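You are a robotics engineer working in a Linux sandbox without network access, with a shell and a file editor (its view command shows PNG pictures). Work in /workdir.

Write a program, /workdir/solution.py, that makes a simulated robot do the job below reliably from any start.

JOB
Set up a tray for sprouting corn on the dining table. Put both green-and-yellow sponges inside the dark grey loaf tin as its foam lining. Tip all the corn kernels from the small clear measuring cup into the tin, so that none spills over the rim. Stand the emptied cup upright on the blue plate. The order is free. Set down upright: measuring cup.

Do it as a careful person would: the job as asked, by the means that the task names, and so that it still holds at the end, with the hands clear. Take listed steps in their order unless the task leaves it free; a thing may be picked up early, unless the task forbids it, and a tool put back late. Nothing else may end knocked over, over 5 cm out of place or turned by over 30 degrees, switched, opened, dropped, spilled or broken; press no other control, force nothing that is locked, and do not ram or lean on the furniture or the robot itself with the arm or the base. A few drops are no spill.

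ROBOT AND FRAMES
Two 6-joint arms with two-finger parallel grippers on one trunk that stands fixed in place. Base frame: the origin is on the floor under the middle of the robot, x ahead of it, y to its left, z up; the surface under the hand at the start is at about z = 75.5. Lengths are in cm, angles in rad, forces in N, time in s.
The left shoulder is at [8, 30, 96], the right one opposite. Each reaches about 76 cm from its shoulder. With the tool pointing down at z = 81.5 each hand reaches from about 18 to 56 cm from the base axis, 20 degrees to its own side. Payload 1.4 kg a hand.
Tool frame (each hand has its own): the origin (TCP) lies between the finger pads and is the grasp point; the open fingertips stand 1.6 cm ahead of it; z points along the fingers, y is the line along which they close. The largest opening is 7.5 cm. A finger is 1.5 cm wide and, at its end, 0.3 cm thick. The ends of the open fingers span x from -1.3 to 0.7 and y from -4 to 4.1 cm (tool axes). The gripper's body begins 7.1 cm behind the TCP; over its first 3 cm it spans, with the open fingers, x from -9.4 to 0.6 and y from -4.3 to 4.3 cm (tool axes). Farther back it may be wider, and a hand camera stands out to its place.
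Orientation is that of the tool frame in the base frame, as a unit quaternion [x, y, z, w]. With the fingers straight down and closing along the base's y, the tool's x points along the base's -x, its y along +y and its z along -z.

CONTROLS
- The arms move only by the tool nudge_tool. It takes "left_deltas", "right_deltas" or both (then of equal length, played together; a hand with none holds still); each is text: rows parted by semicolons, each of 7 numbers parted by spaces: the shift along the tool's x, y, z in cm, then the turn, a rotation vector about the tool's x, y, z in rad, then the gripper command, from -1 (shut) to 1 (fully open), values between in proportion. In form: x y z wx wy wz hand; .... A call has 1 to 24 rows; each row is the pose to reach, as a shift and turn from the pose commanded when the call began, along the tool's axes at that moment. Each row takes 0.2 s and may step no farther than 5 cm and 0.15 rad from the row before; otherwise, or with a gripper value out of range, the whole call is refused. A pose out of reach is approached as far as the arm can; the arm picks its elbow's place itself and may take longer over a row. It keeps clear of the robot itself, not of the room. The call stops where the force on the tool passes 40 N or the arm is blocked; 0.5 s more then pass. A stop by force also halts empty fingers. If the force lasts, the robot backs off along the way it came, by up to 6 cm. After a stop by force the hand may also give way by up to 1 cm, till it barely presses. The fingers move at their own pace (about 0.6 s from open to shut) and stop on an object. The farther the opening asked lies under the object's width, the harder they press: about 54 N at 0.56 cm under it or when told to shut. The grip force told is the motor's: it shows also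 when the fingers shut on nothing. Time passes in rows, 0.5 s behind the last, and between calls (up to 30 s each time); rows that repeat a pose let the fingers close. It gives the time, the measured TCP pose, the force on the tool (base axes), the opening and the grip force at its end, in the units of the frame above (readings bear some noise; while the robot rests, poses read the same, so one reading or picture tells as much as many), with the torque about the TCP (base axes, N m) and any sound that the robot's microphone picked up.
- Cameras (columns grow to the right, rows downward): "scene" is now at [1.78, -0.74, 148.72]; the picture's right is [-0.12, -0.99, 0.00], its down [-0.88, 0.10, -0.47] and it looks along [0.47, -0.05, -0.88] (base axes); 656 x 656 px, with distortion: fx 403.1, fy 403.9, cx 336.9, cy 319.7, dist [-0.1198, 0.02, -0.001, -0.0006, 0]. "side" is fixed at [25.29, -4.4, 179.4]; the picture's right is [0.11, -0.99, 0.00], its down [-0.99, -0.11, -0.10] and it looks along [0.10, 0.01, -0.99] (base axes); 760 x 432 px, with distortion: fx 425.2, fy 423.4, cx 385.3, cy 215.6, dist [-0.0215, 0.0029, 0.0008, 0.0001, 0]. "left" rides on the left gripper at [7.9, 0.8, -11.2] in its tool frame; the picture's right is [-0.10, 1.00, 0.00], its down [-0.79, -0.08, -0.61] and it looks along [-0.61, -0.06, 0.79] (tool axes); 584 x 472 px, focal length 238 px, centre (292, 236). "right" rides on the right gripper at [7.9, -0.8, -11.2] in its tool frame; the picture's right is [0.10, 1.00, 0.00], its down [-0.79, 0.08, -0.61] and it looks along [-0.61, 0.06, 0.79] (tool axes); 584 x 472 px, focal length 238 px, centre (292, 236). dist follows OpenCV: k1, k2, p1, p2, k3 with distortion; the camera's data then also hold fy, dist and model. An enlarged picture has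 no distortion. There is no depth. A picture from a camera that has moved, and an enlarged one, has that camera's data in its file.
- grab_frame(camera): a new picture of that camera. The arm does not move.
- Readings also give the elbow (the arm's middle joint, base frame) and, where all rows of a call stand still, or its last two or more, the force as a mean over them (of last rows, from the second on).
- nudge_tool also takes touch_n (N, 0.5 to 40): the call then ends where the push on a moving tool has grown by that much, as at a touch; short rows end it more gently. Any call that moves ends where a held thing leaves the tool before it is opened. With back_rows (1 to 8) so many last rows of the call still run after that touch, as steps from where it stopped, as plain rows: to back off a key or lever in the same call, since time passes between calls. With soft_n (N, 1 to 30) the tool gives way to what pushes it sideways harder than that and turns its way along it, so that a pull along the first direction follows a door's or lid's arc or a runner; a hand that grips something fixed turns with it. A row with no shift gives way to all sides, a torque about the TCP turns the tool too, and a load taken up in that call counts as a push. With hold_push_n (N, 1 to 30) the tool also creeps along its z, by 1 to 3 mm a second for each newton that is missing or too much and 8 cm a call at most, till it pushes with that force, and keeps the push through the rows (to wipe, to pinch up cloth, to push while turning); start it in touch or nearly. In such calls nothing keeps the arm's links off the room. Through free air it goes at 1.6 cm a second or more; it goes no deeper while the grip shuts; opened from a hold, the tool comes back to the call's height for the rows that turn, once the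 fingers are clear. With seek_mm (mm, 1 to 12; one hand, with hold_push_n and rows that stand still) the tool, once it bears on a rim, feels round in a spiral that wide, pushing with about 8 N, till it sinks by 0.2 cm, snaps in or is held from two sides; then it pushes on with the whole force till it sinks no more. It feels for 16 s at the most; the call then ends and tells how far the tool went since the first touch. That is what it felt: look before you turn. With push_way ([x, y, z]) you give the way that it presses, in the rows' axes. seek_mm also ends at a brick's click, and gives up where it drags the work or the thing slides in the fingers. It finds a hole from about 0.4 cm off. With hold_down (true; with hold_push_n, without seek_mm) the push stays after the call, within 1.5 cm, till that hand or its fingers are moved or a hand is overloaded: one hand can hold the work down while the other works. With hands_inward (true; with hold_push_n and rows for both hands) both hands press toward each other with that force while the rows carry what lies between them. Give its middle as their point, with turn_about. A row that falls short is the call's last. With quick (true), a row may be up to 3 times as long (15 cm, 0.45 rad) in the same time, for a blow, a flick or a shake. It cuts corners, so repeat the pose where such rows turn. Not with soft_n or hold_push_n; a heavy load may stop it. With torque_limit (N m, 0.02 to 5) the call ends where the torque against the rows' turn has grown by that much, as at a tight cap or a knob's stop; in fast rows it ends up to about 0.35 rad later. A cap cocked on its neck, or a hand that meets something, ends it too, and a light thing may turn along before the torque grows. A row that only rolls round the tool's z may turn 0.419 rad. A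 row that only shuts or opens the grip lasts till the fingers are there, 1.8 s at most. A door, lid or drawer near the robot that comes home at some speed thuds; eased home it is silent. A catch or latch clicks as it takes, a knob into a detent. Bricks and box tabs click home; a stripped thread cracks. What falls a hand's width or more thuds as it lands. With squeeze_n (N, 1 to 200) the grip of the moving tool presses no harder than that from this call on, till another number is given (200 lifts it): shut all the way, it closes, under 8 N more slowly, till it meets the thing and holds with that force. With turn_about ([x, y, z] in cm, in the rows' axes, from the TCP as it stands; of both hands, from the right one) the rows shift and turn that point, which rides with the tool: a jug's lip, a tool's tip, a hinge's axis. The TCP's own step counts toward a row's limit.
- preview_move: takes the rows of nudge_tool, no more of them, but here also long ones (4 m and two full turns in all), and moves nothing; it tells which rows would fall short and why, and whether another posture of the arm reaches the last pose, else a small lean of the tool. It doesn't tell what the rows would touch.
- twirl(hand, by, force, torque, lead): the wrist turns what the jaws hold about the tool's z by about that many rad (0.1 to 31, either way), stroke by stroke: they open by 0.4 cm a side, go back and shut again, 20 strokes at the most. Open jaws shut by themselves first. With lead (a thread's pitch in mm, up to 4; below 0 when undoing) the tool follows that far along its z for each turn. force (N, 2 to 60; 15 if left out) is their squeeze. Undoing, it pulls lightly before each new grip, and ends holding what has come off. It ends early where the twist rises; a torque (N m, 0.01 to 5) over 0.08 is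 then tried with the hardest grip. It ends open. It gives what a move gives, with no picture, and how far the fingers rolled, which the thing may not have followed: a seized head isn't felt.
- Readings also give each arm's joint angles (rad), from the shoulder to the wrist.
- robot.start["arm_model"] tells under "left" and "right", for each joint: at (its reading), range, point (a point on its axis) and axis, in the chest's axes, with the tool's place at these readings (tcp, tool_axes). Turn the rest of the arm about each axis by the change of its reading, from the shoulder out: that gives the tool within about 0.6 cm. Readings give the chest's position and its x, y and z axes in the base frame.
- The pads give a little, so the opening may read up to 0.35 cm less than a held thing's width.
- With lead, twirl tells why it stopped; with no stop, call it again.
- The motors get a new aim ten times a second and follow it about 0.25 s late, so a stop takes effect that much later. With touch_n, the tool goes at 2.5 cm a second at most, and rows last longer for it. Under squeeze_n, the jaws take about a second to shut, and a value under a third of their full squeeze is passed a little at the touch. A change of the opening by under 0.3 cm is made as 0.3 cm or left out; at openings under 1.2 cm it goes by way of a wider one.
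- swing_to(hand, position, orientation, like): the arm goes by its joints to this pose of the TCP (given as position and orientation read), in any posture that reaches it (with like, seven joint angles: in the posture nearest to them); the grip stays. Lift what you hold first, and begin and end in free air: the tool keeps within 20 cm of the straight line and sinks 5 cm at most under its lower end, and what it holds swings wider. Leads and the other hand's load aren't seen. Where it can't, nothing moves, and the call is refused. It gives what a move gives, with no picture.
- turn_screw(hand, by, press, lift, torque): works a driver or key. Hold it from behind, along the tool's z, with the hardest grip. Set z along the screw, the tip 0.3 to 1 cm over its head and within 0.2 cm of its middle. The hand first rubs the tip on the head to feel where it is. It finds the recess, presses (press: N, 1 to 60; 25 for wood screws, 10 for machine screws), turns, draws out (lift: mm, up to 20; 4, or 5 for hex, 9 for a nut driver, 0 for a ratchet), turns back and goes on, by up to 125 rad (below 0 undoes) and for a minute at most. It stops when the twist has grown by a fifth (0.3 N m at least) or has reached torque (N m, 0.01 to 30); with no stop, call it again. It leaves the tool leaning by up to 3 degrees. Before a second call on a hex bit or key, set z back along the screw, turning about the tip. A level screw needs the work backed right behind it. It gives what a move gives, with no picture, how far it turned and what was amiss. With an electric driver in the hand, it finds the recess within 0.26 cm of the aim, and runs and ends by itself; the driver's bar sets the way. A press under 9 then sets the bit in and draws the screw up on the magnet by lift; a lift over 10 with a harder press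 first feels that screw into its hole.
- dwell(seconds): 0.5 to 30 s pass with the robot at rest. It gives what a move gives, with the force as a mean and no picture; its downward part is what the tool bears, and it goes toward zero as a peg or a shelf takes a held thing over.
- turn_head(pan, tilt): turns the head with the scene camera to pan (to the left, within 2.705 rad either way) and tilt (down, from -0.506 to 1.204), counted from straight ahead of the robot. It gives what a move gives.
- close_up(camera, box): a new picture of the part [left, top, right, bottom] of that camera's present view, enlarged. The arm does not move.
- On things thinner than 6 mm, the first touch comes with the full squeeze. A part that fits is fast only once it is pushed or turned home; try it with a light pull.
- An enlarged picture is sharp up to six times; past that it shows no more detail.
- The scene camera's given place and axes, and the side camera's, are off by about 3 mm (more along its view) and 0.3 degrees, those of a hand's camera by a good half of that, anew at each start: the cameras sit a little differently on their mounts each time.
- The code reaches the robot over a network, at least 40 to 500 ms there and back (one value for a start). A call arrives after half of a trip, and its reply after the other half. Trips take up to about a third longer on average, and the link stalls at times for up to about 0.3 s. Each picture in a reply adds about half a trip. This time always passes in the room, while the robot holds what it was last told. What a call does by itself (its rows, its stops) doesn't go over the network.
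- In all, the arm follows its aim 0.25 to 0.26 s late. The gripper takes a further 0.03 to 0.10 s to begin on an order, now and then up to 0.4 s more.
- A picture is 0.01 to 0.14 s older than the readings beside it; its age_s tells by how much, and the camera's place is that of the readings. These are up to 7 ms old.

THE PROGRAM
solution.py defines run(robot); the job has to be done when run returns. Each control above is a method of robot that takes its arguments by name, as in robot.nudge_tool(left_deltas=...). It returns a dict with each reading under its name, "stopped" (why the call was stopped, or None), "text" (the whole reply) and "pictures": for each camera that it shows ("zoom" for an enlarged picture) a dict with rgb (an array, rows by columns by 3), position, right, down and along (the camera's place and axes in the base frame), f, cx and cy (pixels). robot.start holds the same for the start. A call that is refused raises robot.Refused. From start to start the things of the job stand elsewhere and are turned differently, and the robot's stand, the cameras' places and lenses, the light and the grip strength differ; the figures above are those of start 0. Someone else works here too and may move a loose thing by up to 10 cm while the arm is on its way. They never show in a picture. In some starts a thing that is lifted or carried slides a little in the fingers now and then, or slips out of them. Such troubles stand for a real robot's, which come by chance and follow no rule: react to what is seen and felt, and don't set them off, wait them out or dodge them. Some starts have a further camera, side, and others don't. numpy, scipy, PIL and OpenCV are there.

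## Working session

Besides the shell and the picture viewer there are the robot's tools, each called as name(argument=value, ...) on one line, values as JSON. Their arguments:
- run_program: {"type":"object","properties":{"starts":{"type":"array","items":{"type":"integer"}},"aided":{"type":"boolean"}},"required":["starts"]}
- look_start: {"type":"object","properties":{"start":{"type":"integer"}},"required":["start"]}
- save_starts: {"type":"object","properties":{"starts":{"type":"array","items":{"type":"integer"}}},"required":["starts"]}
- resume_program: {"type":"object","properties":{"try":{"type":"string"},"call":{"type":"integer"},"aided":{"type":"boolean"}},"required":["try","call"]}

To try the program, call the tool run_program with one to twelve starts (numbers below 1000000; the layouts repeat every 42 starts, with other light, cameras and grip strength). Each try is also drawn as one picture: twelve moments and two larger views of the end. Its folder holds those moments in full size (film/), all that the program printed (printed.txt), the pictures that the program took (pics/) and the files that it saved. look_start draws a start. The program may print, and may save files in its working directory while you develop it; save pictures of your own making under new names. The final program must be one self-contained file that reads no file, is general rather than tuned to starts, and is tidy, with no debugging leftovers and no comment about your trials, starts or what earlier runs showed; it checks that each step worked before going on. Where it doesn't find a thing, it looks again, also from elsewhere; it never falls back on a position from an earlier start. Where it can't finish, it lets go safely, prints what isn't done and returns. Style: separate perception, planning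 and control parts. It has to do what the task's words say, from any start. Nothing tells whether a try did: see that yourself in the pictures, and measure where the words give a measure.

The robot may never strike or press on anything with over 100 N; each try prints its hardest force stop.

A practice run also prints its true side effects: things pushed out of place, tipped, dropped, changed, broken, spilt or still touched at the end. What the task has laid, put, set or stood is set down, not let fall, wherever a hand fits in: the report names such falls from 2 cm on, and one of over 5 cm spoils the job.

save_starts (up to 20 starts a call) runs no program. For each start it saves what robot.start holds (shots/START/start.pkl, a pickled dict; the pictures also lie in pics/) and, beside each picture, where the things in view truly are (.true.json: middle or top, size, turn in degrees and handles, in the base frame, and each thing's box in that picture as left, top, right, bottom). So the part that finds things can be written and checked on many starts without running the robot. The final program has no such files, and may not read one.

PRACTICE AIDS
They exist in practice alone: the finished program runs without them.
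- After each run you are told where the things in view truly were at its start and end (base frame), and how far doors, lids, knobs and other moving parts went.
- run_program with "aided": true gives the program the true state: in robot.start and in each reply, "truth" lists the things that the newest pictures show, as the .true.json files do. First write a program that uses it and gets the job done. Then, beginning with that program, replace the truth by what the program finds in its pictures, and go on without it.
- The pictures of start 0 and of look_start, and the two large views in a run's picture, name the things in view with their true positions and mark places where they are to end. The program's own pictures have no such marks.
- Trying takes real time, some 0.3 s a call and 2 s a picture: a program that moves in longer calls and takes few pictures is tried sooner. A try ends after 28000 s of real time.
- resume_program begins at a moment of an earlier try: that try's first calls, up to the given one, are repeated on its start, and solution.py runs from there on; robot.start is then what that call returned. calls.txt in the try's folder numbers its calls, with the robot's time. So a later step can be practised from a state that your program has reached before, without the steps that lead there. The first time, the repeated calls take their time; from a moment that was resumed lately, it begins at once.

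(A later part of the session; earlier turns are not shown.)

```bash
cd /workdir/dev; ls -la; cat build.sh; wc -l s*.py
```

```text
total 256
drwxr-xr-x 2 agent agent  4096 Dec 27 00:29 .
drwxr-xr-x 8 agent agent  4096 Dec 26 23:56 ..
-rwxr-xr-x 1 agent agent   229 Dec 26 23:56 build.sh
-rw-r--r-- 1 agent agent  5199 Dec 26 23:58 d_aid.py
-rw-r--r-- 1 agent agent   727 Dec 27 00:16 d_collect.py
-rw-r--r-- 1 agent agent  2604 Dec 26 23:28 ex1.py
-rw-r--r-- 1 agent agent  1133 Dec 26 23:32 ex2.py
-rw-r--r-- 1 agent agent  3244 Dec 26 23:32 exlib.py
-rw-r--r-- 1 agent agent   844 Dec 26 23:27 kin.py
-rw-r--r-- 1 agent agent   606 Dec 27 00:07 lg.py
-rw-r--r-- 1 agent agent   838 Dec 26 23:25 mont.py
-rw-r--r-- 1 agent agent  2246 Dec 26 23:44 offline.py
-rw-r--r-- 1 agent agent  3098 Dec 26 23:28 p_geom.py
-rw-r--r-- 1 agent agent   550 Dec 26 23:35 pm.py
-rwxr-xr-x 1 agent agent   216 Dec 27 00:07 pr.sh
-rw-r--r-- 1 agent agent   556 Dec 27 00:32 s0_head.py
-rw-r--r-- 1 agent agent 12733 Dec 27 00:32 s1_geom.py
-rw-r--r-- 1 agent agent  8776 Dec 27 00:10 s2_old.py
-rw-r--r-- 1 agent agent 27242 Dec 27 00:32 s2_see.py
-rw-r--r-- 1 agent agent 23924 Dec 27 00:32 s3_plan.py
-rw-r--r-- 1 agent agent  5776 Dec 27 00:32 s4_ctl.py
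-rw-r--r-- 1 agent agent 11036 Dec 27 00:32 s5_job.py
-rw-r--r-- 1 agent agent   178 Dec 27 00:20 sv.py
-rw-r--r-- 1 agent agent   600 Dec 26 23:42 t10.py
-rw-r--r-- 1 agent agent  1200 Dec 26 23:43 t11.py
-rw-r--r-- 1 agent agent   767 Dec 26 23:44 t12.py
-rw-r--r-- 1 agent agent   529 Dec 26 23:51 t13.py
-rw-r--r-- 1 agent agent  1395 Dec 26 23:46 t14.py
-rw-r--r-- 1 agent agent  3394 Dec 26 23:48 t15.py
-rw-r--r-- 1 agent agent  1596 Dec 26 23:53 t16.py
-rw-r--r-- 1 agent agent  1765 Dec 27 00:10 t17.py
-rw-r--r-- 1 agent agent   720 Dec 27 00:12 t18.py
-rw-r--r-- 1 agent agent   693 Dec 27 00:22 t19.py
-rw-r--r-- 1 agent agent  2707 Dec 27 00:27 t20.py
-rw-r--r-- 1 agent agent  1785 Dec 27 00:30 t21.py
-rw-r--r-- 1 agent agent   446 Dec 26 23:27 t3.py
-rw-r--r-- 1 agent agent   449 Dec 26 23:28 t4.py
-rw-r--r-- 1 agent agent  1348 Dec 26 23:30 t5.py
-rw-r--r-- 1 agent agent  1382 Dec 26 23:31 t6.py
-rw-r--r-- 1 agent agent  1245 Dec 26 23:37 t7.py
-rw-r--r-- 1 agent agent  1489 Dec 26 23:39 t8.py
-rw-r--r-- 1 agent agent  1113 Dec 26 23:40 t9.py
-rw-r--r-- 1 agent agent   593 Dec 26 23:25 tab.py
-rw-r--r-- 1 agent agent  1148 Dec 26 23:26 tab2.py
#!/bin/bash
cd /workdir/dev
{ cat s0_head.py; echo; cat s1_geom.py; echo; echo; cat s2_see.py s3_plan.py s4_ctl.py s5_job.py "$@"; } > /workdir/solution.py
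python3 -m py_compile /workdir/solution.py && wc -l /workdir/solution.py
   15 s0_head.py
  302 s1_geom.py
  182 s2_old.py
  513 s2_see.py
  418 s3_plan.py
  125 s4_ctl.py
  239 s5_job.py
    6 sv.py
 1800 total
```

```bash
cd /workdir/dev; cat s0_head.py s1_geom.py
```

```text
"""Line the loaf tin with both sponges, tip the corn into it and stand the cup on the plate.

Parts: geometry (things, arm, clearances), perception (pictures to poses),
planning (poses to hand paths), control (hand paths to robot calls) and the job itself.
Lengths are in cm, angles in rad, all in the base frame unless a name says otherwise.
"""
import itertools
from contextlib import suppress
from dataclasses import dataclass, field, replace

import cv2
import numpy as np
from scipy import ndimage
from scipy.spatial.transform import Rotation, Slerp

# ======================================================================================
# Geometry
# ======================================================================================

TABLE = 75.5
SPONGE = np.array([4.75, 3.25, 1.6])      # half sizes
TIN_RIM = np.array([12.55, 6.55])         # half sizes: outside of the rim, mouth, floor
TIN_MOUTH = np.array([11.8, 5.8])
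TIN_BED = np.array([10.7, 4.8])
TIN_HEIGHT, TIN_FLOOR = 7.0, 0.5
CUP_HEIGHT, CUP_MOUTH, CUP_FOOT = 7.5, 2.6, 2.0
PLATE_RADIUS, PLATE_HEIGHT, PLATE_WELL, PLATE_FLOOR = 9.5, 2.2, 5.0, 0.6
STAND_HEIGHT = 2.8                        # of a serving stand
BOARD = (np.array([4.0, 0.0, 87.8]), np.array([11.5, 41.5, 1.7]))   # the robot's shoulder board
OPENING = 7.5
FINGERTIP = np.array([-0.2, 0.0, 1.6])    # in the tool frame, jaws shut

X, Y, Z = 0, 1, 2
UP = np.array([0.0, 0.0, 1.0])
deg = np.radians


def unit(v):
    v = np.asarray(v, float)
    return v / np.maximum(np.linalg.norm(v, axis=-1, keepdims=True), 1e-9)


def wrap(angle, period=2 * np.pi):
    return (angle + period / 2) % period - period / 2


def heading(angle):
    angle = np.asarray(angle, float)
    return np.stack([np.cos(angle), np.sin(angle), np.zeros_like(angle)], -1)


def rot(axis, angle):
    """Rotation matrices about the X, Y or Z axis."""
    angle = np.asarray(angle, float)
    i, j = (axis + 1) % 3, (axis + 2) % 3
    m = np.zeros(angle.shape + (3, 3))
    m[..., axis, axis] = 1.0
    m[..., i, i] = m[..., j, j] = np.cos(angle)
    m[..., j, i] = np.sin(angle)
    m[..., i, j] = -np.sin(angle)
    return m


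def apply(matrix, vector):
    return np.einsum("...ij,...j->...i", matrix, vector)


def inverse(matrix):
    return np.swapaxes(matrix, -1, -2)


def tool_axes(azimuth, pitch, lean=0.0):
    """Tool orientation: down, pitched toward `azimuth` (camera trailing), leant about that way."""
    return rot(Z, azimuth) @ rot(X, lean) @ rot(Y, np.pi - np.asarray(pitch, float))


def grid(*values):
    """All combinations of the given values, as one flat array for each."""
    return [a.ravel() for a in np.meshgrid(*values, indexing="ij")]


def box_distance(local, half):
    d = np.abs(local) - half
    return np.linalg.norm(np.maximum(d, 0), axis=-1) + np.minimum(d.max(-1), 0)


@dataclass
class Pose:
    """A frame, or a stack of frames: origin and axes (as columns)."""
    at: np.ndarray
    axes: np.ndarray = field(default_factory=lambda: np.eye(3))

    @staticmethod
    def flat(x, y, z, yaw=0.0):
        return Pose(np.stack(np.broadcast_arrays(x, y, z), -1).astype(float), rot(Z, yaw))

    @staticmethod
    def stack(poses, axis=0):
        return Pose(np.stack([p.at for p in poses], axis), np.stack([p.axes for p in poses], axis))

    @staticmethod
    def chain(parts):
        """One stack of the poses in a list of poses and stacks."""
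        return Pose(np.concatenate([p.at.reshape(-1, 3) for p in parts]),
                    np.concatenate([p.axes.reshape(-1, 3, 3) for p in parts]))

    @property
    def yaw(self):
        return np.arctan2(self.axes[..., 1, 0], self.axes[..., 0, 0])

    def __getitem__(self, index):
        return Pose(self.at[index], self.axes[index])

    def __len__(self):
        return len(self.at)

    def __bool__(self):
        return True

    def __matmul__(self, other):
        return Pose(self.at + apply(self.axes, other.at), self.axes @ other.axes)

    def inv(self):
        return Pose(-apply(inverse(self.axes), self.at), inverse(self.axes))

    def moved(self, shift):
        at = self.at + shift
        return Pose(at, np.broadcast_to(self.axes, at.shape + (3,)))

    def outer(self, points):
        """Points (M, 3) of this frame in the outer frame: (..., M, 3)."""
        return self.at[..., None, :] + points @ inverse(self.axes)

    def inner(self, points):
        return (points - self.at) @ self.axes


def levelled(pose, z=None):
    return Pose.flat(pose.at[0], pose.at[1], pose.at[2] if z is None else z, pose.yaw)


def on_edge(sponge):
    return abs(sponge.axes[2, 2]) < 0.5


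def hand_hull(opening):
    """Spheres (x, y, z, radius) in the tool frame that cover fingers, gripper and camera."""
    outline = ([(0.45, z) for z in (1.45, 0.5, -0.5, -1.5, -2.5, -3.5, -4.6, -5.8)]
               + [(-0.9, 1.45), (-2.4, 0.1), (-3.9, -1.3), (-5.4, -2.5), (-7.3, -3.7), (-9.2, -5.9)]
               + [(x, -4.6) for x in (-1.0, -2.6, -4.2, -5.9, -7.6, -9.2)])
    hull = [(x, side * (opening / 2 + 0.15 + 0.37 * min(1.45 - z, 6.1)), z, 0.15)
            for x, z in outline for side in (-1, 1)]
    hull += [(x, y, -7.0, 1.0) for x in (-0.4, -8.4) for y in (-3.4, -1.7, 0.0, 1.7, 3.4)]
    hull += [(-4.4, y, -7.0, 1.0) for y in (-3.4, 3.4)]
    hull += [(-4.4, 0.0, z, 3.1) for z in (-9.0, -12.5, -16.5)]
    hull += [(x, 0.0, -11.1, 0.9) for x in (0.0, 1.6, 3.2, 4.8, 6.4)] + [(8.1, 0.0, -11.2, 1.9)]
    hull = np.array(hull)
    hull[:, 3] += 0.03 * np.maximum(np.linalg.norm(hull[:, :3], axis=1) - 5.0, 0.0)
    return hull


def sponge_hull():
    x, y, z = grid([-1, 0, 1], [-1, 1], [-1, 1])
    return np.c_[np.stack([x, y, z], -1) * (SPONGE - 0.6), np.full(len(x), 0.6)]


def cup_hull():
    """Spheres in the cup's frame, whose origin is the middle of its foot."""
    angle, height = grid(np.arange(8) * np.pi / 4, [0.3, 2.6, 4.9, CUP_HEIGHT - 0.3])
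    radius = CUP_FOOT + (CUP_MOUTH - CUP_FOOT) * height / CUP_HEIGHT - 0.3
    return np.c_[heading(angle) * radius[:, None] + height[:, None] * UP, np.full(len(angle), 0.4)]


def carried(hull, held):
    """The hull of a held thing in the tool frame."""
    return np.c_[held.outer(hull[:, :3]), hull[:, 3]]


class Chain:
    """Closed-form kinematics of one arm: base yaw, three pitch joints, wrist yaw and roll."""
    OFFSET, UPPER, FORE, WRIST = 2.0, 26.4, (-6.0, 24.5), 7.4
    TCP = np.array([4.4, 0.0, 16.63])

    def __init__(self, side, model, chest):
        self.sign = -1.0 if side == "left" else 1.0
        self.root = np.array([model["point"][0][0], model["point"][0][1], 0.0]) + chest
        self.limits = np.array(model["range"], float)

    def joints(self, tool):
        """Joint angles (elbow up) and the room left: rad to a limit, or a fifth of the cm to full stretch."""
        w = tool.at - tool.axes @ self.TCP - self.root
        yaw = np.arctan2(w[..., 1], w[..., 0])
        local = rot(Z, -yaw) @ tool.axes
        pitch = np.arctan2(local[..., 0, 2], local[..., 2, 2]) % (2 * np.pi)
        swing = -np.arcsin(np.clip(local[..., 1, 2], -1, 1))
        roll = np.arctan2(local[..., 1, 0], local[..., 1, 1])
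        r = np.hypot(w[..., 0], w[..., 1]) - self.OFFSET - self.WRIST * np.sin(pitch)
        z = w[..., 2] - self.WRIST * np.cos(pitch)
        fore, crook = np.hypot(*self.FORE), np.arctan2(*self.FORE)
        span = np.hypot(r, z)
        bend = np.arccos(np.clip((span ** 2 - self.UPPER ** 2 - fore ** 2) / (2 * self.UPPER * fore), -1, 1))
        shoulder = np.arctan2(r, z) - np.arctan2(fore * np.sin(bend), self.UPPER + fore * np.cos(bend))
        elbow = bend - crook
        q = np.stack([self.sign * yaw, shoulder, 0 * yaw, elbow, wrap(pitch - shoulder - elbow),
                      np.pi / 2 + self.sign * swing, self.sign * roll], -1)
        room = np.delete(np.minimum(q - self.limits[:, 0], self.limits[:, 1] - q), 2, -1).min(-1)
        room = np.minimum(room, 1.3 - np.abs(swing))
        return q, np.minimum(room, (self.UPPER + fore - span) / 5.0)

    def _links(self, q):
        base = rot(Z, self.sign * q[..., 0])
        pitches = np.cumsum(q[..., [1, 3, 4]], -1)
        upper, fore, wrist = (base @ rot(Y, pitches[..., k]) for k in range(3))
        elbow = self.root + base @ [self.OFFSET, 0, 0] + upper @ [0, 0, self.UPPER]
        return elbow, Pose(elbow + fore @ [self.FORE[0], 0, self.FORE[1]], wrist)

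    def tool(self, q):
        q = np.asarray(q, float)
        _, wrist = self._links(q)
        axes = wrist.axes @ rot(X, self.sign * (q[..., 5] - np.pi / 2)) @ rot(Z, self.sign * q[..., 6])
        return Pose(wrist.at + wrist.axes @ [0, 0, self.WRIST] + axes @ self.TCP, axes)

    def arm_hull(self, q):
        """Centres and radii of spheres on the forearm, the wrist and its motor."""
        elbow, wrist = self._links(q)
        motor = wrist.outer(np.array([[0, 0, 0], [-3.5, 0, self.WRIST], [-7.0, 0, self.WRIST]]))
        fore = np.stack([wrist.at + share * (elbow - wrist.at) for share in (0.3, 0.6)], -2)
        return np.concatenate([motor, fore], -2), np.array([4.8, 3.6, 3.8, 4.0, 4.0])

    def body(self, q, opening):
        """Centres and radii of spheres that cover the whole arm, as a camera sees it."""
        elbow, wrist = self._links(q)
        links = np.concatenate([np.linspace(self.root, elbow, 8), np.linspace(elbow, wrist.at, 8), self.arm_hull(q)[0]])
        hand = hand_hull(opening)
        return np.r_[links, self.tool(q).outer(hand[:, :3])], np.r_[np.full(len(links), 5.0), hand[:, 3] + 1.2]


class Field:
    """Values on a regular grid in the base frame, read at the nearest cell."""

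    def __init__(self, values, corner, cell=1.0):
        self.values, self.corner, self.cell = values, np.asarray(corner, float), cell

    def __call__(self, points):
        index = np.rint((points[..., :self.values.ndim] - self.corner) / self.cell).astype(int)
        return self.values[tuple(np.moveaxis(np.clip(index, 0, np.array(self.values.shape) - 1), -1, 0))]


@dataclass
class World:
    """What is on the table. Tin, plate and cup have their origin on the table, a sponge in its middle."""
    tin: Pose = None
    plate: Pose = None
    cup: Pose = None
    sponges: tuple = ()
    corn: bool = True         # whether corn shows in the cup
    clutter: Field = None     # distance to everything else that stands on the table
    top: Field = None         # distance inward from the table's edge

    def missing(self):
        named = {"the tin": self.tin, "the plate": self.plate, "the cup": self.cup}
        return [name for name, pose in named.items() if pose is None] + ["a sponge"] * (2 - len(self.sponges))

    def without(self, sponge):
        return replace(self, sponges=tuple(s for s in self.sponges if s is not sponge))

    def with_tin(self, tin):
        """The world after the tin has been moved, with what is in it."""
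        shift = tin @ self.tin.inv()
        return replace(self, tin=tin, sponges=tuple(shift @ s if self.in_tin(s) else s for s in self.sponges))

    def in_tin(self, sponge):
        middle = self.tin.inner(sponge.at)
        return bool((np.abs(middle[:2]) < TIN_MOUTH).all())

    def on_plate(self, thing):
        return bool(np.linalg.norm((thing.at - self.plate.at)[:2]) < PLATE_WELL)

    def tin_distance(self, points):
        local = self.tin.inner(points)
        height = local[..., 2]
        share = np.clip(height / TIN_HEIGHT, 0, 1)[..., None]
        out = box_distance(local[..., :2], TIN_BED + (TIN_MOUTH - TIN_BED) * share - 0.8) - 0.8
        wall = box_distance(np.stack([out - 0.38, height], -1), [0.38, TIN_HEIGHT])
        return np.where(out < 0, np.minimum(wall, height - TIN_FLOOR), wall)

    def plate_distance(self, points):
        radius = np.linalg.norm(points[..., :2] - self.plate.at[:2], axis=-1)
        top = np.interp(radius, [PLATE_WELL, PLATE_WELL + 1.5, PLATE_RADIUS], [PLATE_FLOOR, 1.7, PLATE_HEIGHT])
        return box_distance(np.stack([radius, points[..., 2] - TABLE - top + 9], -1), [PLATE_RADIUS, 9])

    def things_distance(self, points):
        """Signed distance of points to the things on the table."""
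        found = [np.full(points.shape[:-1], 50.0)]
        if self.tin is not None:
            found.append(self.tin_distance(points))
        if self.plate is not None:
            found.append(self.plate_distance(points))
        if self.cup is not None:
            local = self.cup.inner(points)
            radial = np.stack([np.hypot(local[..., 0], local[..., 1]), local[..., 2] - CUP_HEIGHT / 2], -1)
            found.append(box_distance(radial, [CUP_MOUTH + 0.4, CUP_HEIGHT / 2 + 0.4]))
        found += [box_distance(s.inner(points), SPONGE) for s in self.sponges]
        if self.clutter is not None:
            found.append(self.clutter(points))
        return np.minimum.reduce(found)

    def gap(self, centres, radii):
        """Least clearance of each set of spheres (..., M, 3) from table, things and board."""
        gaps = centres[..., 2] - radii - TABLE
        low = gaps < 17.0
        points = centres[low]
        distance = np.minimum(self.things_distance(points), box_distance(points - BOARD[0], BOARD[1]) - 1.0)
        gaps[low] = np.minimum(gaps[low], distance - np.broadcast_to(radii, gaps.shape)[low])
        return gaps.min(-1)
```

```bash
cd /workdir/dev; cat s2_see.py
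```

```text
# ======================================================================================
# Perception
# ======================================================================================

def rounded_outline(half, radius, z):
    """Points round a level rectangle with rounded corners."""
    points = []
    for k, corner in enumerate(((1, 1), (-1, 1), (-1, -1), (1, -1))):
        centre = np.r_[np.multiply(corner, np.subtract(half[:2], radius)), z]
        points.append(centre + radius * heading((k + np.linspace(0, 1, 5)) * np.pi / 2))
    sides = [np.linspace(arc[-1], after[0], 12)[1:-1] for arc, after in zip(points, points[1:] + points[:1])]
    return np.concatenate(points + sides)


def circle(radius, z):
    return radius * heading(np.arange(40) * np.pi / 20) + z * UP


def solid(*outlines):
    return np.concatenate(outlines)


def block(xs, ys, zs):
    return np.stack(grid(xs, ys, zs), -1).astype(float)


def grown(mask, cells):
    """A mask grown by so many cells, or shrunk where that is below zero."""
    disc = cv2.getStructuringElement(cv2.MORPH_ELLIPSE, (2 * abs(cells) + 1,) * 2)
    return (cv2.dilate if cells > 0 else cv2.erode)(mask.astype(np.uint8), disc).astype(bool)


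def patches(mask, least):
    """The connected parts of a mask that have at least so many cells."""
    labels, count = ndimage.label(mask)
    return [labels == k for k in range(1, count + 1) if (labels == k).sum() >= least]


def filled(mask):
    """The convex hull of a mask."""
    hull = np.zeros(mask.shape, np.uint8)
    if mask.any():
        cv2.fillConvexPoly(hull, cv2.convexHull(np.argwhere(mask)[:, ::-1].astype(np.int32)), 1)
    return hull.astype(bool)


SPONGE_PAD = solid(rounded_outline(SPONGE - 0.05, 0.8, 1.1), rounded_outline(SPONGE - 0.15, 0.8, SPONGE[2]))
SPONGE_BODY = solid(SPONGE_PAD, rounded_outline(SPONGE, 0.8, 0.9), rounded_outline(SPONGE, 0.8, -1.3),
                    rounded_outline(SPONGE - 0.25, 0.8, -SPONGE[2]))
TIN_OPENING = rounded_outline(TIN_MOUTH, 1.3, TIN_HEIGHT)
TIN_BODY = solid(rounded_outline(TIN_RIM - 0.1, 2.0, TIN_HEIGHT - 0.1), rounded_outline(TIN_RIM - 0.05, 2.0, TIN_HEIGHT - 0.45),
                 rounded_outline(TIN_BED + 0.1, 1.4, 0.1))
CUP_BODY = solid(circle(CUP_MOUTH - 0.1, CUP_HEIGHT), circle(CUP_FOOT, 0.0))
PLATE_BODY = solid(circle(PLATE_RADIUS, PLATE_HEIGHT - 0.1), circle(PLATE_RADIUS - 0.1, PLATE_HEIGHT - 0.4),
                   circle(PLATE_WELL + 0.7, 0.0))

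# A thing's look: convex solids in its own frame, each with the colour cue that steps up at its outline.
SPONGE_LOOKS = [((SPONGE_PAD * [1, 1, up], "green"), (SPONGE_BODY * [1, 1, up], "foam")) for up in (1, -1)]
TIN_LOOK = ((TIN_BODY, "grey"),)
CUP_LOOK = ((CUP_BODY, "grey"),)
NEAR_CUP_LOOK = ((CUP_BODY, "any"),)
PLATE_LOOK = ((PLATE_BODY, "cool"),)
NEAR_PLATE_LOOK = ((PLATE_BODY, "cool"),)

SCATTER = np.random.default_rng(0).normal(size=(2000, 6)) * [1.3, 1.3, 0.8, 0.5, 0.5, 1.0]
PLAN = np.stack(np.meshgrid(np.arange(10.0, 111.0), np.arange(-85.0, 86.0), [TABLE], indexing="ij"), -1)[:, :, 0]


class View:
    """A picture without lens distortion and colour cast, with its camera's place and its colour cues."""

    def __init__(self, picture, gains=(1.0, 1.0, 1.0)):
        self.frame = Pose(np.asarray(picture["position"], float),
                          np.stack([picture["right"], picture["down"], picture["along"]], 1).astype(float))
        self.focal = np.array([picture["f"], picture.get("fy") or picture["f"]], float)
        self.centre = np.array([picture["cx"], picture["cy"]], float) - 0.5
        rgb = np.asarray(picture["rgb"], np.uint8)
        if picture.get("dist") is not None:
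            lens = np.array([[self.focal[0], 0, self.centre[0]], [0, self.focal[1], self.centre[1]], [0, 0, 1]])
            rgb = cv2.undistort(rgb, lens, np.asarray(picture["dist"], float))
        self.rgb = (cv2.GaussianBlur(rgb.astype(np.float32), (0, 0), 0.8) + 3.0) * np.float32(gains)
        self.shape = rgb.shape[:2]
        self.hidden = np.zeros(self.shape, bool)
        r, g, b = np.moveaxis(np.log(self.rgb), -1, 0)
        self.light, self.red, self.blue, self.foam = (r + g + b) / 3, r - g, b - r, 2 * g - r - b
        self.cues = {"green": np.clip((g - np.maximum(r, b) + 0.05) / 0.3, 0, 1),
                     "foam": np.clip((self.foam - 0.05) / 0.45, 0, 1),
                     "cool": self.blue / 0.6,
                     "grey": -np.abs(self.blue - 0.1) / 0.5,
                     "any": np.stack([self.light / 0.6, self.blue / 0.5, self.foam / 0.5], -1)}

    def gains_for(self, grey_points):
        """Colour gains that make the given points grey."""
        colours = self.sample(self.rgb, grey_points[self.sees(grey_points)])
        return 1.0 / np.median(colours / colours.mean(-1, keepdims=True), 0) if len(colours) else np.ones(3)

    def hide_gripper(self, tool, opening):
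        """Mark the pixels of a hand camera that its own hand covers."""
        parts = [block([-9.4, 0.7], [-4.8, 4.8], [-8.6, -5.8]), block([-4.4, -1.4], [-3.0, 3.0], [-12.0, -8.0])]
        for side in (-1, 1):
            parts.append(solid(block([-1.0, 0.6], side * (opening / 2 + np.array([0.0, 0.3])), [1.7]),
                               block([-9.4, 0.6], side * (opening / 2 + np.array([0.2, 2.7])), [-7.0, -4.5])))
        self.hidden |= grown(np.logical_or.reduce([self.silhouette(tool.outer(part)) for part in parts]), 3)

    def hide_spheres(self, centres, radii):
        mask = np.zeros(self.shape, np.uint8)
        for pixel, depth, radius in zip(self.project(centres), self.depth(centres), radii):
            if depth > 2 * radius:
                cv2.circle(mask, tuple(int(u) for u in pixel), int(radius * self.focal[0] / depth), 1, -1)
        self.hidden |= mask.astype(bool)

    def project(self, points):
        local = self.frame.inner(points)
        return local[..., :2] / np.maximum(local[..., 2:], 0.5) * self.focal + self.centre

    def depth(self, points):
        return self.frame.inner(points)[..., 2]

    def sees(self, points):
        pixels = self.project(points)
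        return ((pixels >= 0) & (pixels <= np.array(self.shape[::-1]) - 1)).all(-1) & (self.depth(points) > 1.0)

    @staticmethod
    def at_pixels(image, pixels, outside=np.nan):
        flat = pixels.reshape(-1, 2).astype(np.float32)
        padded = np.resize(flat, (len(flat) // 512 + 1, 512, 2))
        values = cv2.remap(image.astype(np.float32, copy=False), padded, None, cv2.INTER_LINEAR,
                           borderMode=cv2.BORDER_CONSTANT, borderValue=(outside,) * 3)
        return values.reshape((-1,) + image.shape[2:])[:len(flat)].reshape(pixels.shape[:-1] + image.shape[2:])

    def sample(self, image, points):
        return self.at_pixels(image, self.project(points), 0.0)

    def lifted(self, pose, height):
        """A pose moved toward the camera, so that it lies higher but shows in the same place."""
        ray = self.frame.at - pose.at
        return pose.moved(height * ray / ray[2])

    def from_above(self, mask, height):
        """The cells of the table's plan whose point at this height lies in a mask."""
        return self.sample(mask & ~self.hidden, PLAN + height * UP) > 0.5

    def silhouette(self, points):
        mask = np.zeros(self.shape, np.uint8)
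        points = points[self.depth(points) > 0.5]
        if len(points):
            cv2.fillConvexPoly(mask, cv2.convexHull((self.project(points) * 8).astype(np.int32)), 1, shift=3)
        return mask.astype(bool)

    def outline(self, pose, model, count=80):
        """Points of a convex model along its outline in the picture, and their outward pixel normals."""
        model = model[self.depth(pose.outer(model)) > 1.0]
        if len(model) < 3:
            return np.zeros((0, 3)), np.zeros((0, 2))
        pixels = self.project(pose.outer(model))
        ring = cv2.convexHull(pixels.astype(np.float32), returnPoints=False)[:, 0]
        ring = np.r_[ring, ring[0]]
        run = np.r_[0, np.cumsum(np.linalg.norm(np.diff(model[ring], axis=0), axis=1))]
        stops = (np.arange(count) + 0.5) / count * run[-1]
        points = np.stack([np.interp(stops, run, values) for values in model[ring].T], -1)
        edges = np.diff(pixels[ring], axis=0)[np.searchsorted(run, stops) - 1]
        return points, unit(edges[:, ::-1] * [1, -1])


@dataclass
class Fit:
    pose: Pose
    support: float = 0.0      # the share of the outline in sight that the picture bears out
    in_sight: float = 0.0     # the share of the outline that is in sight

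    @property
    def quality(self):
        return self.support * np.sqrt(self.in_sight)


class Fitter:
    """Fits a thing's outlines to a view. Its six values are a shift and a turn about the origin of `frame`."""

    def __init__(self, view, look, hidden=False):
        self.view = view
        shown = np.where(view.hidden | hidden, np.nan, 1.0).astype(np.float32)[..., None]
        self.parts = [(model, shown * np.atleast_3d(view.cues[cue])) for model, cue in look]

    def step(self, cue, pixels, offsets):
        """How much a cue rises from outside to inside; of several channels, how much they change."""
        change = self.view.at_pixels(cue, pixels - offsets) - self.view.at_pixels(cue, pixels + offsets)
        return change[..., 0] if change.shape[-1] == 1 else np.tanh(1.3 * np.linalg.norm(change, axis=-1))

    def contrast(self, poses, around, width):
        """How well each pose's outlines, taken as they are at the pose `around`, part inside from outside."""
        total = np.zeros(len(poses))
        for model, cue in self.parts:
            points, normals = self.view.outline(around, model, 40)
            offsets = normals * (width * self.view.focal[0] / self.view.depth(around.outer(points)))[:, None]
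            steps = self.step(cue, self.view.project(poses.outer(points)), offsets)
            total += np.nan_to_num(np.clip(steps, -0.5, 1.0), nan=0.3).sum(-1)
        return total / (40 * len(self.parts))

    def edges(self, pose, reach):
        """Outline points in sight, their normals, the edge pixels found within `reach` cm, and the edges' strength."""
        found = []
        for model, cue in self.parts:
            points, normals = self.view.outline(pose, model)
            pixels = self.view.project(pose.outer(points))
            spans = np.maximum(reach * self.view.focal[0] / self.view.depth(pose.outer(points)), 2.5)
            shares = np.linspace(-1, 1, 25)
            probes = pixels[:, None] + (spans[:, None] * shares)[..., None] * normals[:, None]
            steps = sum(self.step(cue, probes, offset * normals[:, None]) for offset in (1.0, 2.5)) / 2
            best = (np.nan_to_num(steps) * (1 - 0.3 * shares ** 2)).argmax(1)
            rows = np.flatnonzero(np.isfinite(steps[:, 8:17]).all(1))
            found.append((points[rows], normals[rows], probes[rows, best[rows]], np.nan_to_num(steps[rows, best[rows]])))
        return [np.concatenate(values) for values in zip(*found)]

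    def refine(self, place, values):
        """From the given values on, draw the outlines onto the edges near them. `place` turns values into poses."""
        for reach in (0.7, 0.45, 0.3, 0.3):
            points, normals, pixels, strength = self.edges(place(values), reach)
            if len(points) < 6:
                return Fit(place(values)), values
            noise = np.hypot(1.0, 0.07 * self.view.focal[0] / self.view.depth(place(values).outer(points)))
            for _ in range(3):
                poses = place(values + 0.01 * np.r_[np.zeros((1, 6)), np.eye(6)])
                misses = ((self.view.project(poses.outer(points)) - pixels) * normals).sum(-1) / noise
                slopes = (misses[1:] - misses[0]) / 0.01
                weights = 0.15 * np.clip(strength / 0.4, 0, 1) ** 2 / (1 + (misses[0] * 0.2 / reach) ** 2) ** 2
                values = values - np.linalg.solve((slopes * weights) @ slopes.T + np.eye(6), slopes @ (weights * misses[0]) + values)
        support = ((strength > 0.2) & (np.abs(misses[0]) < 1.5)).mean()
        return Fit(place(values), support, len(points) / (80 * len(self.parts))), values

    def fit(self, guess, spread, frame=None, starts=1):
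        """The best pose near a guess; `spread` tells how far each of the six values is likely to be off."""
        frame = Pose(guess.at) if frame is None else frame

        def place(values):
            change = values * spread
            return frame @ Pose(change[..., :3], Rotation.from_rotvec(change[..., 3:]).as_matrix()) @ frame.inv() @ guess

        def scores(tried, around, width):
            return self.contrast(place(tried), place(around), width) - 0.008 * (tried ** 2).sum(1)

        scatter = SCATTER * (np.asarray(spread) > 0)
        coarse, fits = scores(scatter, np.zeros(6), 0.7), []
        for _ in range(starts):
            values = scatter[coarse.argmax()]
            coarse[np.linalg.norm(place(scatter).at - place(values).at, axis=1) < 1.0] = -np.inf
            nearby = values + 0.3 * scatter[:500]
            fits.append(self.refine(place, nearby[scores(nearby, values, 0.3).argmax()]))
        fits.append(self.refine(place, np.zeros(6)))
        return max(fits, key=lambda item: item[0].support * item[0].in_sight ** 0.25 - 0.01 * item[1] @ item[1])[0]

    def search(self, cells, stances, spread=(0.6, 0.6, 0, 0, 0, 0.1), frame=None):
        """Fits to each patch of plan cells, best first. `stances` are the thing's poses over a cell."""
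        fits = []
        for patch in patches(cells, 4):
            spots = PLAN[patch]
            scores = np.array([self.contrast(stance.moved(spots), stance.moved(spots.mean(0)), 0.9) for stance in stances])
            k, spot = np.unravel_index(scores.argmax(), scores.shape)
            if scores[k, spot] > 0.35:
                fits.append(self.fit(stances[k].moved(spots[spot]), spread, frame))
        return sorted(fits, key=lambda fit: -fit.quality)


def turned(count, period, height=0.0, roll=0.0):
    return [Pose(height * UP, rot(Z, yaw) @ rot(X, roll)) for yaw in np.arange(count) * period / count]


def best_fit(fits, least):
    return max((fit for fit in fits if fit.quality > least), key=lambda fit: fit.quality, default=None)


def core(cells):
    """The middle part of the wide patches among plan cells, whatever lies within them."""
    return grown(ndimage.binary_fill_holes(cells), -3)


def find_plate(view):
    cells = core(view.from_above(view.blue > 0.25, PLATE_HEIGHT))
    fit = best_fit(Fitter(view, PLATE_LOOK).search(cells, turned(1, np.pi)), 0.6)
    return fit and fit.pose


def find_tin(view):
    cells = core(view.from_above((view.blue > -0.5) & (view.blue < 0.35) | (view.foam > 0.5), TIN_HEIGHT - 1.0))
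    fit = best_fit(Fitter(view, TIN_LOOK).search(cells, turned(24, np.pi)), 0.68)
    return fit and fit.pose


def tin_walls(view, tin):
    """Pixels where the tin's rim or outside may hide a sponge."""
    walls = view.silhouette(tin.outer(TIN_BODY)) & ~grown(view.silhouette(tin.outer(TIN_OPENING)), -1)
    return walls & (view.foam < 0.3)


def find_sponges(view, tin):
    """The sponges in sight, lying flat or on a long edge. Their poses do not tell on which face the pad is."""
    hidden = np.zeros(view.shape, bool) if tin is None else tin_walls(view, tin)
    stances = turned(12, np.pi, SPONGE[2]) + turned(12, np.pi, SPONGE[1], np.pi / 2)
    sponges = []
    for _ in range(2):
        cells = grown(view.from_above((view.foam > 0.55) & (view.red < 0.25) & ~hidden, SPONGE[2] + 0.5), 2)
        fitters = [Fitter(view, look, hidden) for look in SPONGE_LOOKS]
        fit = best_fit([fit for fitter in fitters for fit in fitter.search(cells, stances)], 0.4)
        if fit is None:
            break
        if tin is not None and World(tin).in_tin(fit.pose):
            guess = view.lifted(fit.pose, TIN_FLOOR + 0.2)
            fit = best_fit([fitter.fit(guess, [0.6, 0.6, 0.3, 0.1, 0.1, 0.1]) for fitter in fitters], -1.0)
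        sponges.append(fit.pose)
        hidden |= view.silhouette(fit.pose.outer(SPONGE_BODY))
    return tuple(sponges)


def cup_candidates(view, tin, plate):
    """Poses of things that look like the upright cup, on the table or on the plate, best first."""
    hidden = np.zeros(view.shape, bool) if tin is None else view.silhouette(tin.outer(TIN_BODY))
    cells = view.from_above((view.cues["grey"] > -1.2) & (view.foam < 0.45) & ~grown(hidden, 2), CUP_HEIGHT / 2)
    fits = Fitter(view, CUP_LOOK).search(grown(grown(cells, -1), 1), turned(1, np.pi))
    cups = [fit.pose for fit in fits if fit.quality > 0.55]
    return [view.lifted(cup, PLATE_FLOOR) if plate is not None and World(plate=plate).on_plate(cup) else cup for cup in cups]


def corn_area(view, cup):
    """How many square cm of corn show in the cup on the blue plate."""
    inside = view.silhouette(cup.outer(solid(circle(CUP_FOOT, 0.2), circle(CUP_FOOT, 2.5))))
    return (inside & (view.blue < -0.15)).sum() * (view.depth(cup.at) / view.focal[0]) ** 2


def find_top(view, things):
    """The plan cells of the table's top: all that lies between the things and the smooth wood round them."""
    slope = np.hypot(*np.gradient(cv2.GaussianBlur(view.light, (0, 0), 1.2)))
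    rough, light = view.sample(cv2.blur(slope, (5, 5)), PLAN), view.sample(view.light, PLAN)
    near = grown(things, 8) & ~grown(things, 3)
    wood = view.from_above(view.blue < -0.5, 0.0) & (np.abs(light - np.median(light[near])) < 0.5)
    wood &= rough < 2.5 * np.quantile(rough[near], 0.3)
    parts = [patch for patch in patches(grown(wood, -1), 30) if (patch & near).any() or patch.sum() > 250]
    return filled(np.logical_or.reduce([things] + [grown(patch, 2) for patch in parts]))


def find_clutter(view, known, top):
    """How high other things stand on each plan cell: a pale wooden stand, and what is narrow and not brown."""
    plain = np.median(view.sample(view.light, PLAN[top]))
    wood = (view.light > plain + 0.7) & (view.foam > 0.0) & (view.blue < -0.3) & (view.red < 0.4) & ~known
    heights = np.zeros(top.shape)
    stands = patches(grown(grown(view.from_above(wood, STAND_HEIGHT) & grown(top, -3), -3), 3), 200)
    if stands:
        centre, radius = cv2.minEnclosingCircle(PLAN[max(stands, key=np.sum)][:, :2].astype(np.float32))
        heights[np.linalg.norm(PLAN[..., :2] - centre, axis=-1) < radius] = STAND_HEIGHT
    cloth = grown(grown((view.red > 0.6) & (view.light > plain + 0.6), -1), 6)
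    unknown = known | cloth | view.hidden | ~view.silhouette(PLAN[grown(top, -3) & ~grown(top, -5)])
    width = int(9.0 * view.focal[0] / np.median(view.depth(PLAN[top])))
    odd = cv2.morphologyEx(np.where(unknown, 2.0, view.blue), cv2.MORPH_TOPHAT, np.ones((width, width))) > 0.25
    odd &= (view.blue > -0.75) & (view.foam < 0.08)
    if heights.any():
        stand = view.silhouette(PLAN[grown(heights > 0, -1)] + STAND_HEIGHT * UP)
        odd |= stand & ((view.light < plain + 0.5) | (view.blue > np.median(view.blue[stand]) + 0.25))
    odd = np.logical_or.reduce([odd & ~unknown] + [filled(patch) for patch in patches(grown(grown(odd & ~unknown, -1), 3), 80)])
    levels = heights[..., None] + np.arange(0.5, 10.0)
    tall = np.cumprod(view.sample(odd, PLAN[:, :, None] + levels[..., None] * UP) > 0.5, -1).sum(-1)
    return np.minimum(heights + np.where(tall > 3, tall, 0), 10.0)


def map_table(view, world):
    """The world with its fields of the table's top and of the clutter on it."""
    bodies = [(world.tin, TIN_BODY), (world.plate, PLATE_BODY), (world.cup, CUP_BODY)] + [(s, SPONGE_BODY) for s in world.sponges]
    known = grown(np.logical_or.reduce([view.silhouette(pose.outer(body)) for pose, body in bodies if pose is not None]), 3)
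    top = find_top(view, world.things_distance(PLAN + UP) < 1.0)
    solids = find_clutter(view, known, top)[..., None] > np.arange(20.0)
    solids[0, 0, 0] = True
    return replace(world, top=Field(ndimage.distance_transform_edt(top), PLAN[0, 0, :2]),
                   clutter=Field(ndimage.distance_transform_edt(~solids) - 0.3, PLAN[0, 0]))


@dataclass
class Sighting:
    """A thing as a hand camera shows it. The hand is not quite where it is read, so the thing seems shifted and tilted."""
    known: Pose
    seen: Pose
    tool: Pose

    @property
    def tilt(self):
        return Rotation.from_rotvec(np.cross(UP, self.seen.axes @ self.known.axes.T @ UP)).as_matrix()

    @property
    def upright(self):
        """The thing's pose without the seeming tilt."""
        return Pose(self.tool.at + (self.seen.at - self.tool.at) @ self.tilt, self.tilt.T @ self.seen.axes)

    @property
    def moved(self):
        turn = Rotation.from_matrix(self.upright.axes @ self.known.axes.T).magnitude()
        return np.linalg.norm((self.upright.at - self.known.at)[:2]) > 4.0 or turn > deg(18)

    def corrected(self, tools):
        """The readings at which the hand truly has the poses that were planned for the known thing."""
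        goals = self.upright @ self.known.inv() @ tools
        return Pose(goals.at, self.tilt @ goals.axes)


class Eyes:
    """Takes the pictures: surveys with the head camera, and looks from close by with the hand cameras."""
    HAND_ERROR = np.array([1.4, 1.4, 0.8, 0.05, 0.05, 0.1])
    ROUND = np.array([1, 1, 1, 1, 1, 0])
    SPONGE_SLIP = np.array([0.7, 0.0, 0.5, 0.0, 0.1, 0.0])
    CUP_SLIP = np.array([0.6, 0.15, 0.6, 0.03, 0.1, 0.03])

    def __init__(self, robot, arms):
        self.robot, self.arms = robot, arms
        self.head = robot.start["head pan, tilt"]
        greys = {"scene": block(np.arange(4, 14), np.arange(-18, 19, 2), [BOARD[0][2] + BOARD[1][2]])}
        greys.update({arm.side: arm.tool.outer(block([0.5], np.arange(-2, 2.1, 0.25), np.arange(-8.4, -6.7, 0.2))) for arm in arms})
        self.gains = {camera: View(self.grab(camera)).gains_for(points) for camera, points in greys.items()}

    def grab(self, camera):
        return self.robot.grab_frame(camera=camera)["pictures"][camera]

    def head_view(self, picture=None):
        view = View(picture or self.grab("scene"), self.gains["scene"])
        view.hidden |= view.silhouette(block(*np.stack([BOARD[0] - BOARD[1], BOARD[0] + BOARD[1]], -1)))
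        for arm in self.arms:
            view.hide_spheres(*arm.chain.body(arm.q, arm.opening))
        return view

    def close_view(self, view, point, size=210):
        corner = np.clip(view.project(point) - size / 2, 0, np.array(view.shape[::-1]) - size).astype(int)
        reply = self.robot.close_up(camera="scene", box=[*corner.tolist(), *(corner + size).tolist()])
        return self.head_view(reply["pictures"]["zoom"])

    def hand_view(self, arm):
        view = View(self.grab(arm.side), self.gains[arm.side])
        view.hide_gripper(arm.tool, arm.opening)
        return view

    # ---- from afar ----

    def add_missing(self, world, view):
        """The world with the things that it lacks and a head view shows."""
        tin, plate, cup, corn = world.tin or find_tin(view), world.plate or find_plate(view), world.cup, world.corn
        for candidate in cup_candidates(view, tin, plate)[:3] if cup is None else ():
            close = self.close_view(view, candidate.at + CUP_HEIGHT / 2 * UP)
            fit = Fitter(close, CUP_LOOK).fit(candidate, [0.3, 0.3, 0, 0, 0, 0])
            if fit.quality > 0.72:
                cup, corn = fit.pose, corn_area(close, fit.pose) > 0.1
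                break
        sponges = max(world.sponges, find_sponges(view, tin), key=len)
        return replace(world, tin=tin, plate=plate, cup=cup, corn=corn, sponges=sponges)

    def survey(self):
        """All things on the table. Where some are not found, the head looks from other angles too."""
        view = self.head_view()
        world = self.add_missing(World(), view)
        pan, tilt = self.head
        if world.missing():
            for turn, nod in ((0.4, -0.3), (-0.4, -0.3)):
                if world.missing():
                    self.robot.turn_head(pan=pan + turn, tilt=tilt + nod)
                    world = self.add_missing(world, self.head_view())
            self.robot.turn_head(pan=pan, tilt=tilt)
        return map_table(view, world) if world.tin is not None else world

    def sponges_round(self, arm, tin):
        """The sponges in a hand camera's sight, placed by their position relative to the tin."""
        view = self.hand_view(arm)
        fit = Fitter(view, TIN_LOOK).fit(tin, self.HAND_ERROR, Pose(arm.tool.at))
        if fit.support < 0.5:
            return ()
        view.frame = tin @ fit.pose.inv() @ view.frame
        return find_sponges(view, tin)

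    # ---- from close by ----

    def sight(self, arm, looks, known, last, spread):
        """A sighting of a thing near where it is known or was last seen to be, or None."""
        view = self.hand_view(arm)
        guess, spread = (known, spread) if last is None else (last.upright, spread * [0.5, 0.5, 0.7, 1, 1, 0.6])
        fit = best_fit([Fitter(view, look).fit(guess, spread, Pose(arm.tool.at), 5) for look in looks], 0.3)
        return Sighting(known, fit.pose, arm.tool) if fit and fit.support > 0.55 else None

    def sponge(self, arm, known, last=None):
        return self.sight(arm, SPONGE_LOOKS, known, last, self.HAND_ERROR)

    def cup(self, arm, known, last=None):
        return self.sight(arm, [NEAR_CUP_LOOK], known, last, self.HAND_ERROR * self.ROUND)

    def past_load(self, arm, load, look, known, turns, spread):
        """A sighting of a large thing past the points of what the hand holds, also where it has been moved; or None."""
        view = self.hand_view(arm)
        fitter = Fitter(view, look, grown(view.silhouette(arm.tool.outer(load)), 8))
        cells = np.linalg.norm(PLAN - known.at, axis=-1) < 13.0
        stances = [Pose(np.zeros(3), rot(Z, known.yaw + turn)) for turn in turns]
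        near = fitter.fit(known, spread, Pose(arm.tool.at), 5)
        far = [fit for fit in fitter.search(cells, stances, spread, Pose(arm.tool.at)) if fit.support > near.support + 0.1]
        fit = best_fit(far or [near], 0.25)
        return Sighting(known, fit.pose, arm.tool) if fit and fit.support > 0.5 else None

    def tin(self, arm, load, known):
        return self.past_load(arm, load, TIN_LOOK, known, deg(np.arange(-42, 43, 6)), self.HAND_ERROR)

    def plate(self, arm, load, known):
        return self.past_load(arm, load, NEAR_PLATE_LOOK, known, [0.0], self.HAND_ERROR * self.ROUND)

    def held_sponge(self, arm, held):
        """The pose in the hand of a held sponge, or None. Only the strip between the fingers keeps its shape."""
        view = self.hand_view(arm)
        aside = ~view.silhouette((arm.tool @ held).outer(block([-7, 8], [-1.3, 1.3], [-4, 3])))
        fits = [Fitter(view, look, aside).fit(arm.tool @ held, self.SPONGE_SLIP, arm.tool, 3) for look in SPONGE_LOOKS]
        fit = best_fit(fits, 0.2)
        return fit and arm.tool.inv() @ fit.pose

    def held_cup(self, arm, held):
        """The pose in the hand of the held cup, or None."""
        fit = best_fit([Fitter(self.hand_view(arm), NEAR_CUP_LOOK).fit(arm.tool @ held, self.CUP_SLIP, arm.tool, 3)], 0.5)
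        return fit and arm.tool.inv() @ fit.pose
```

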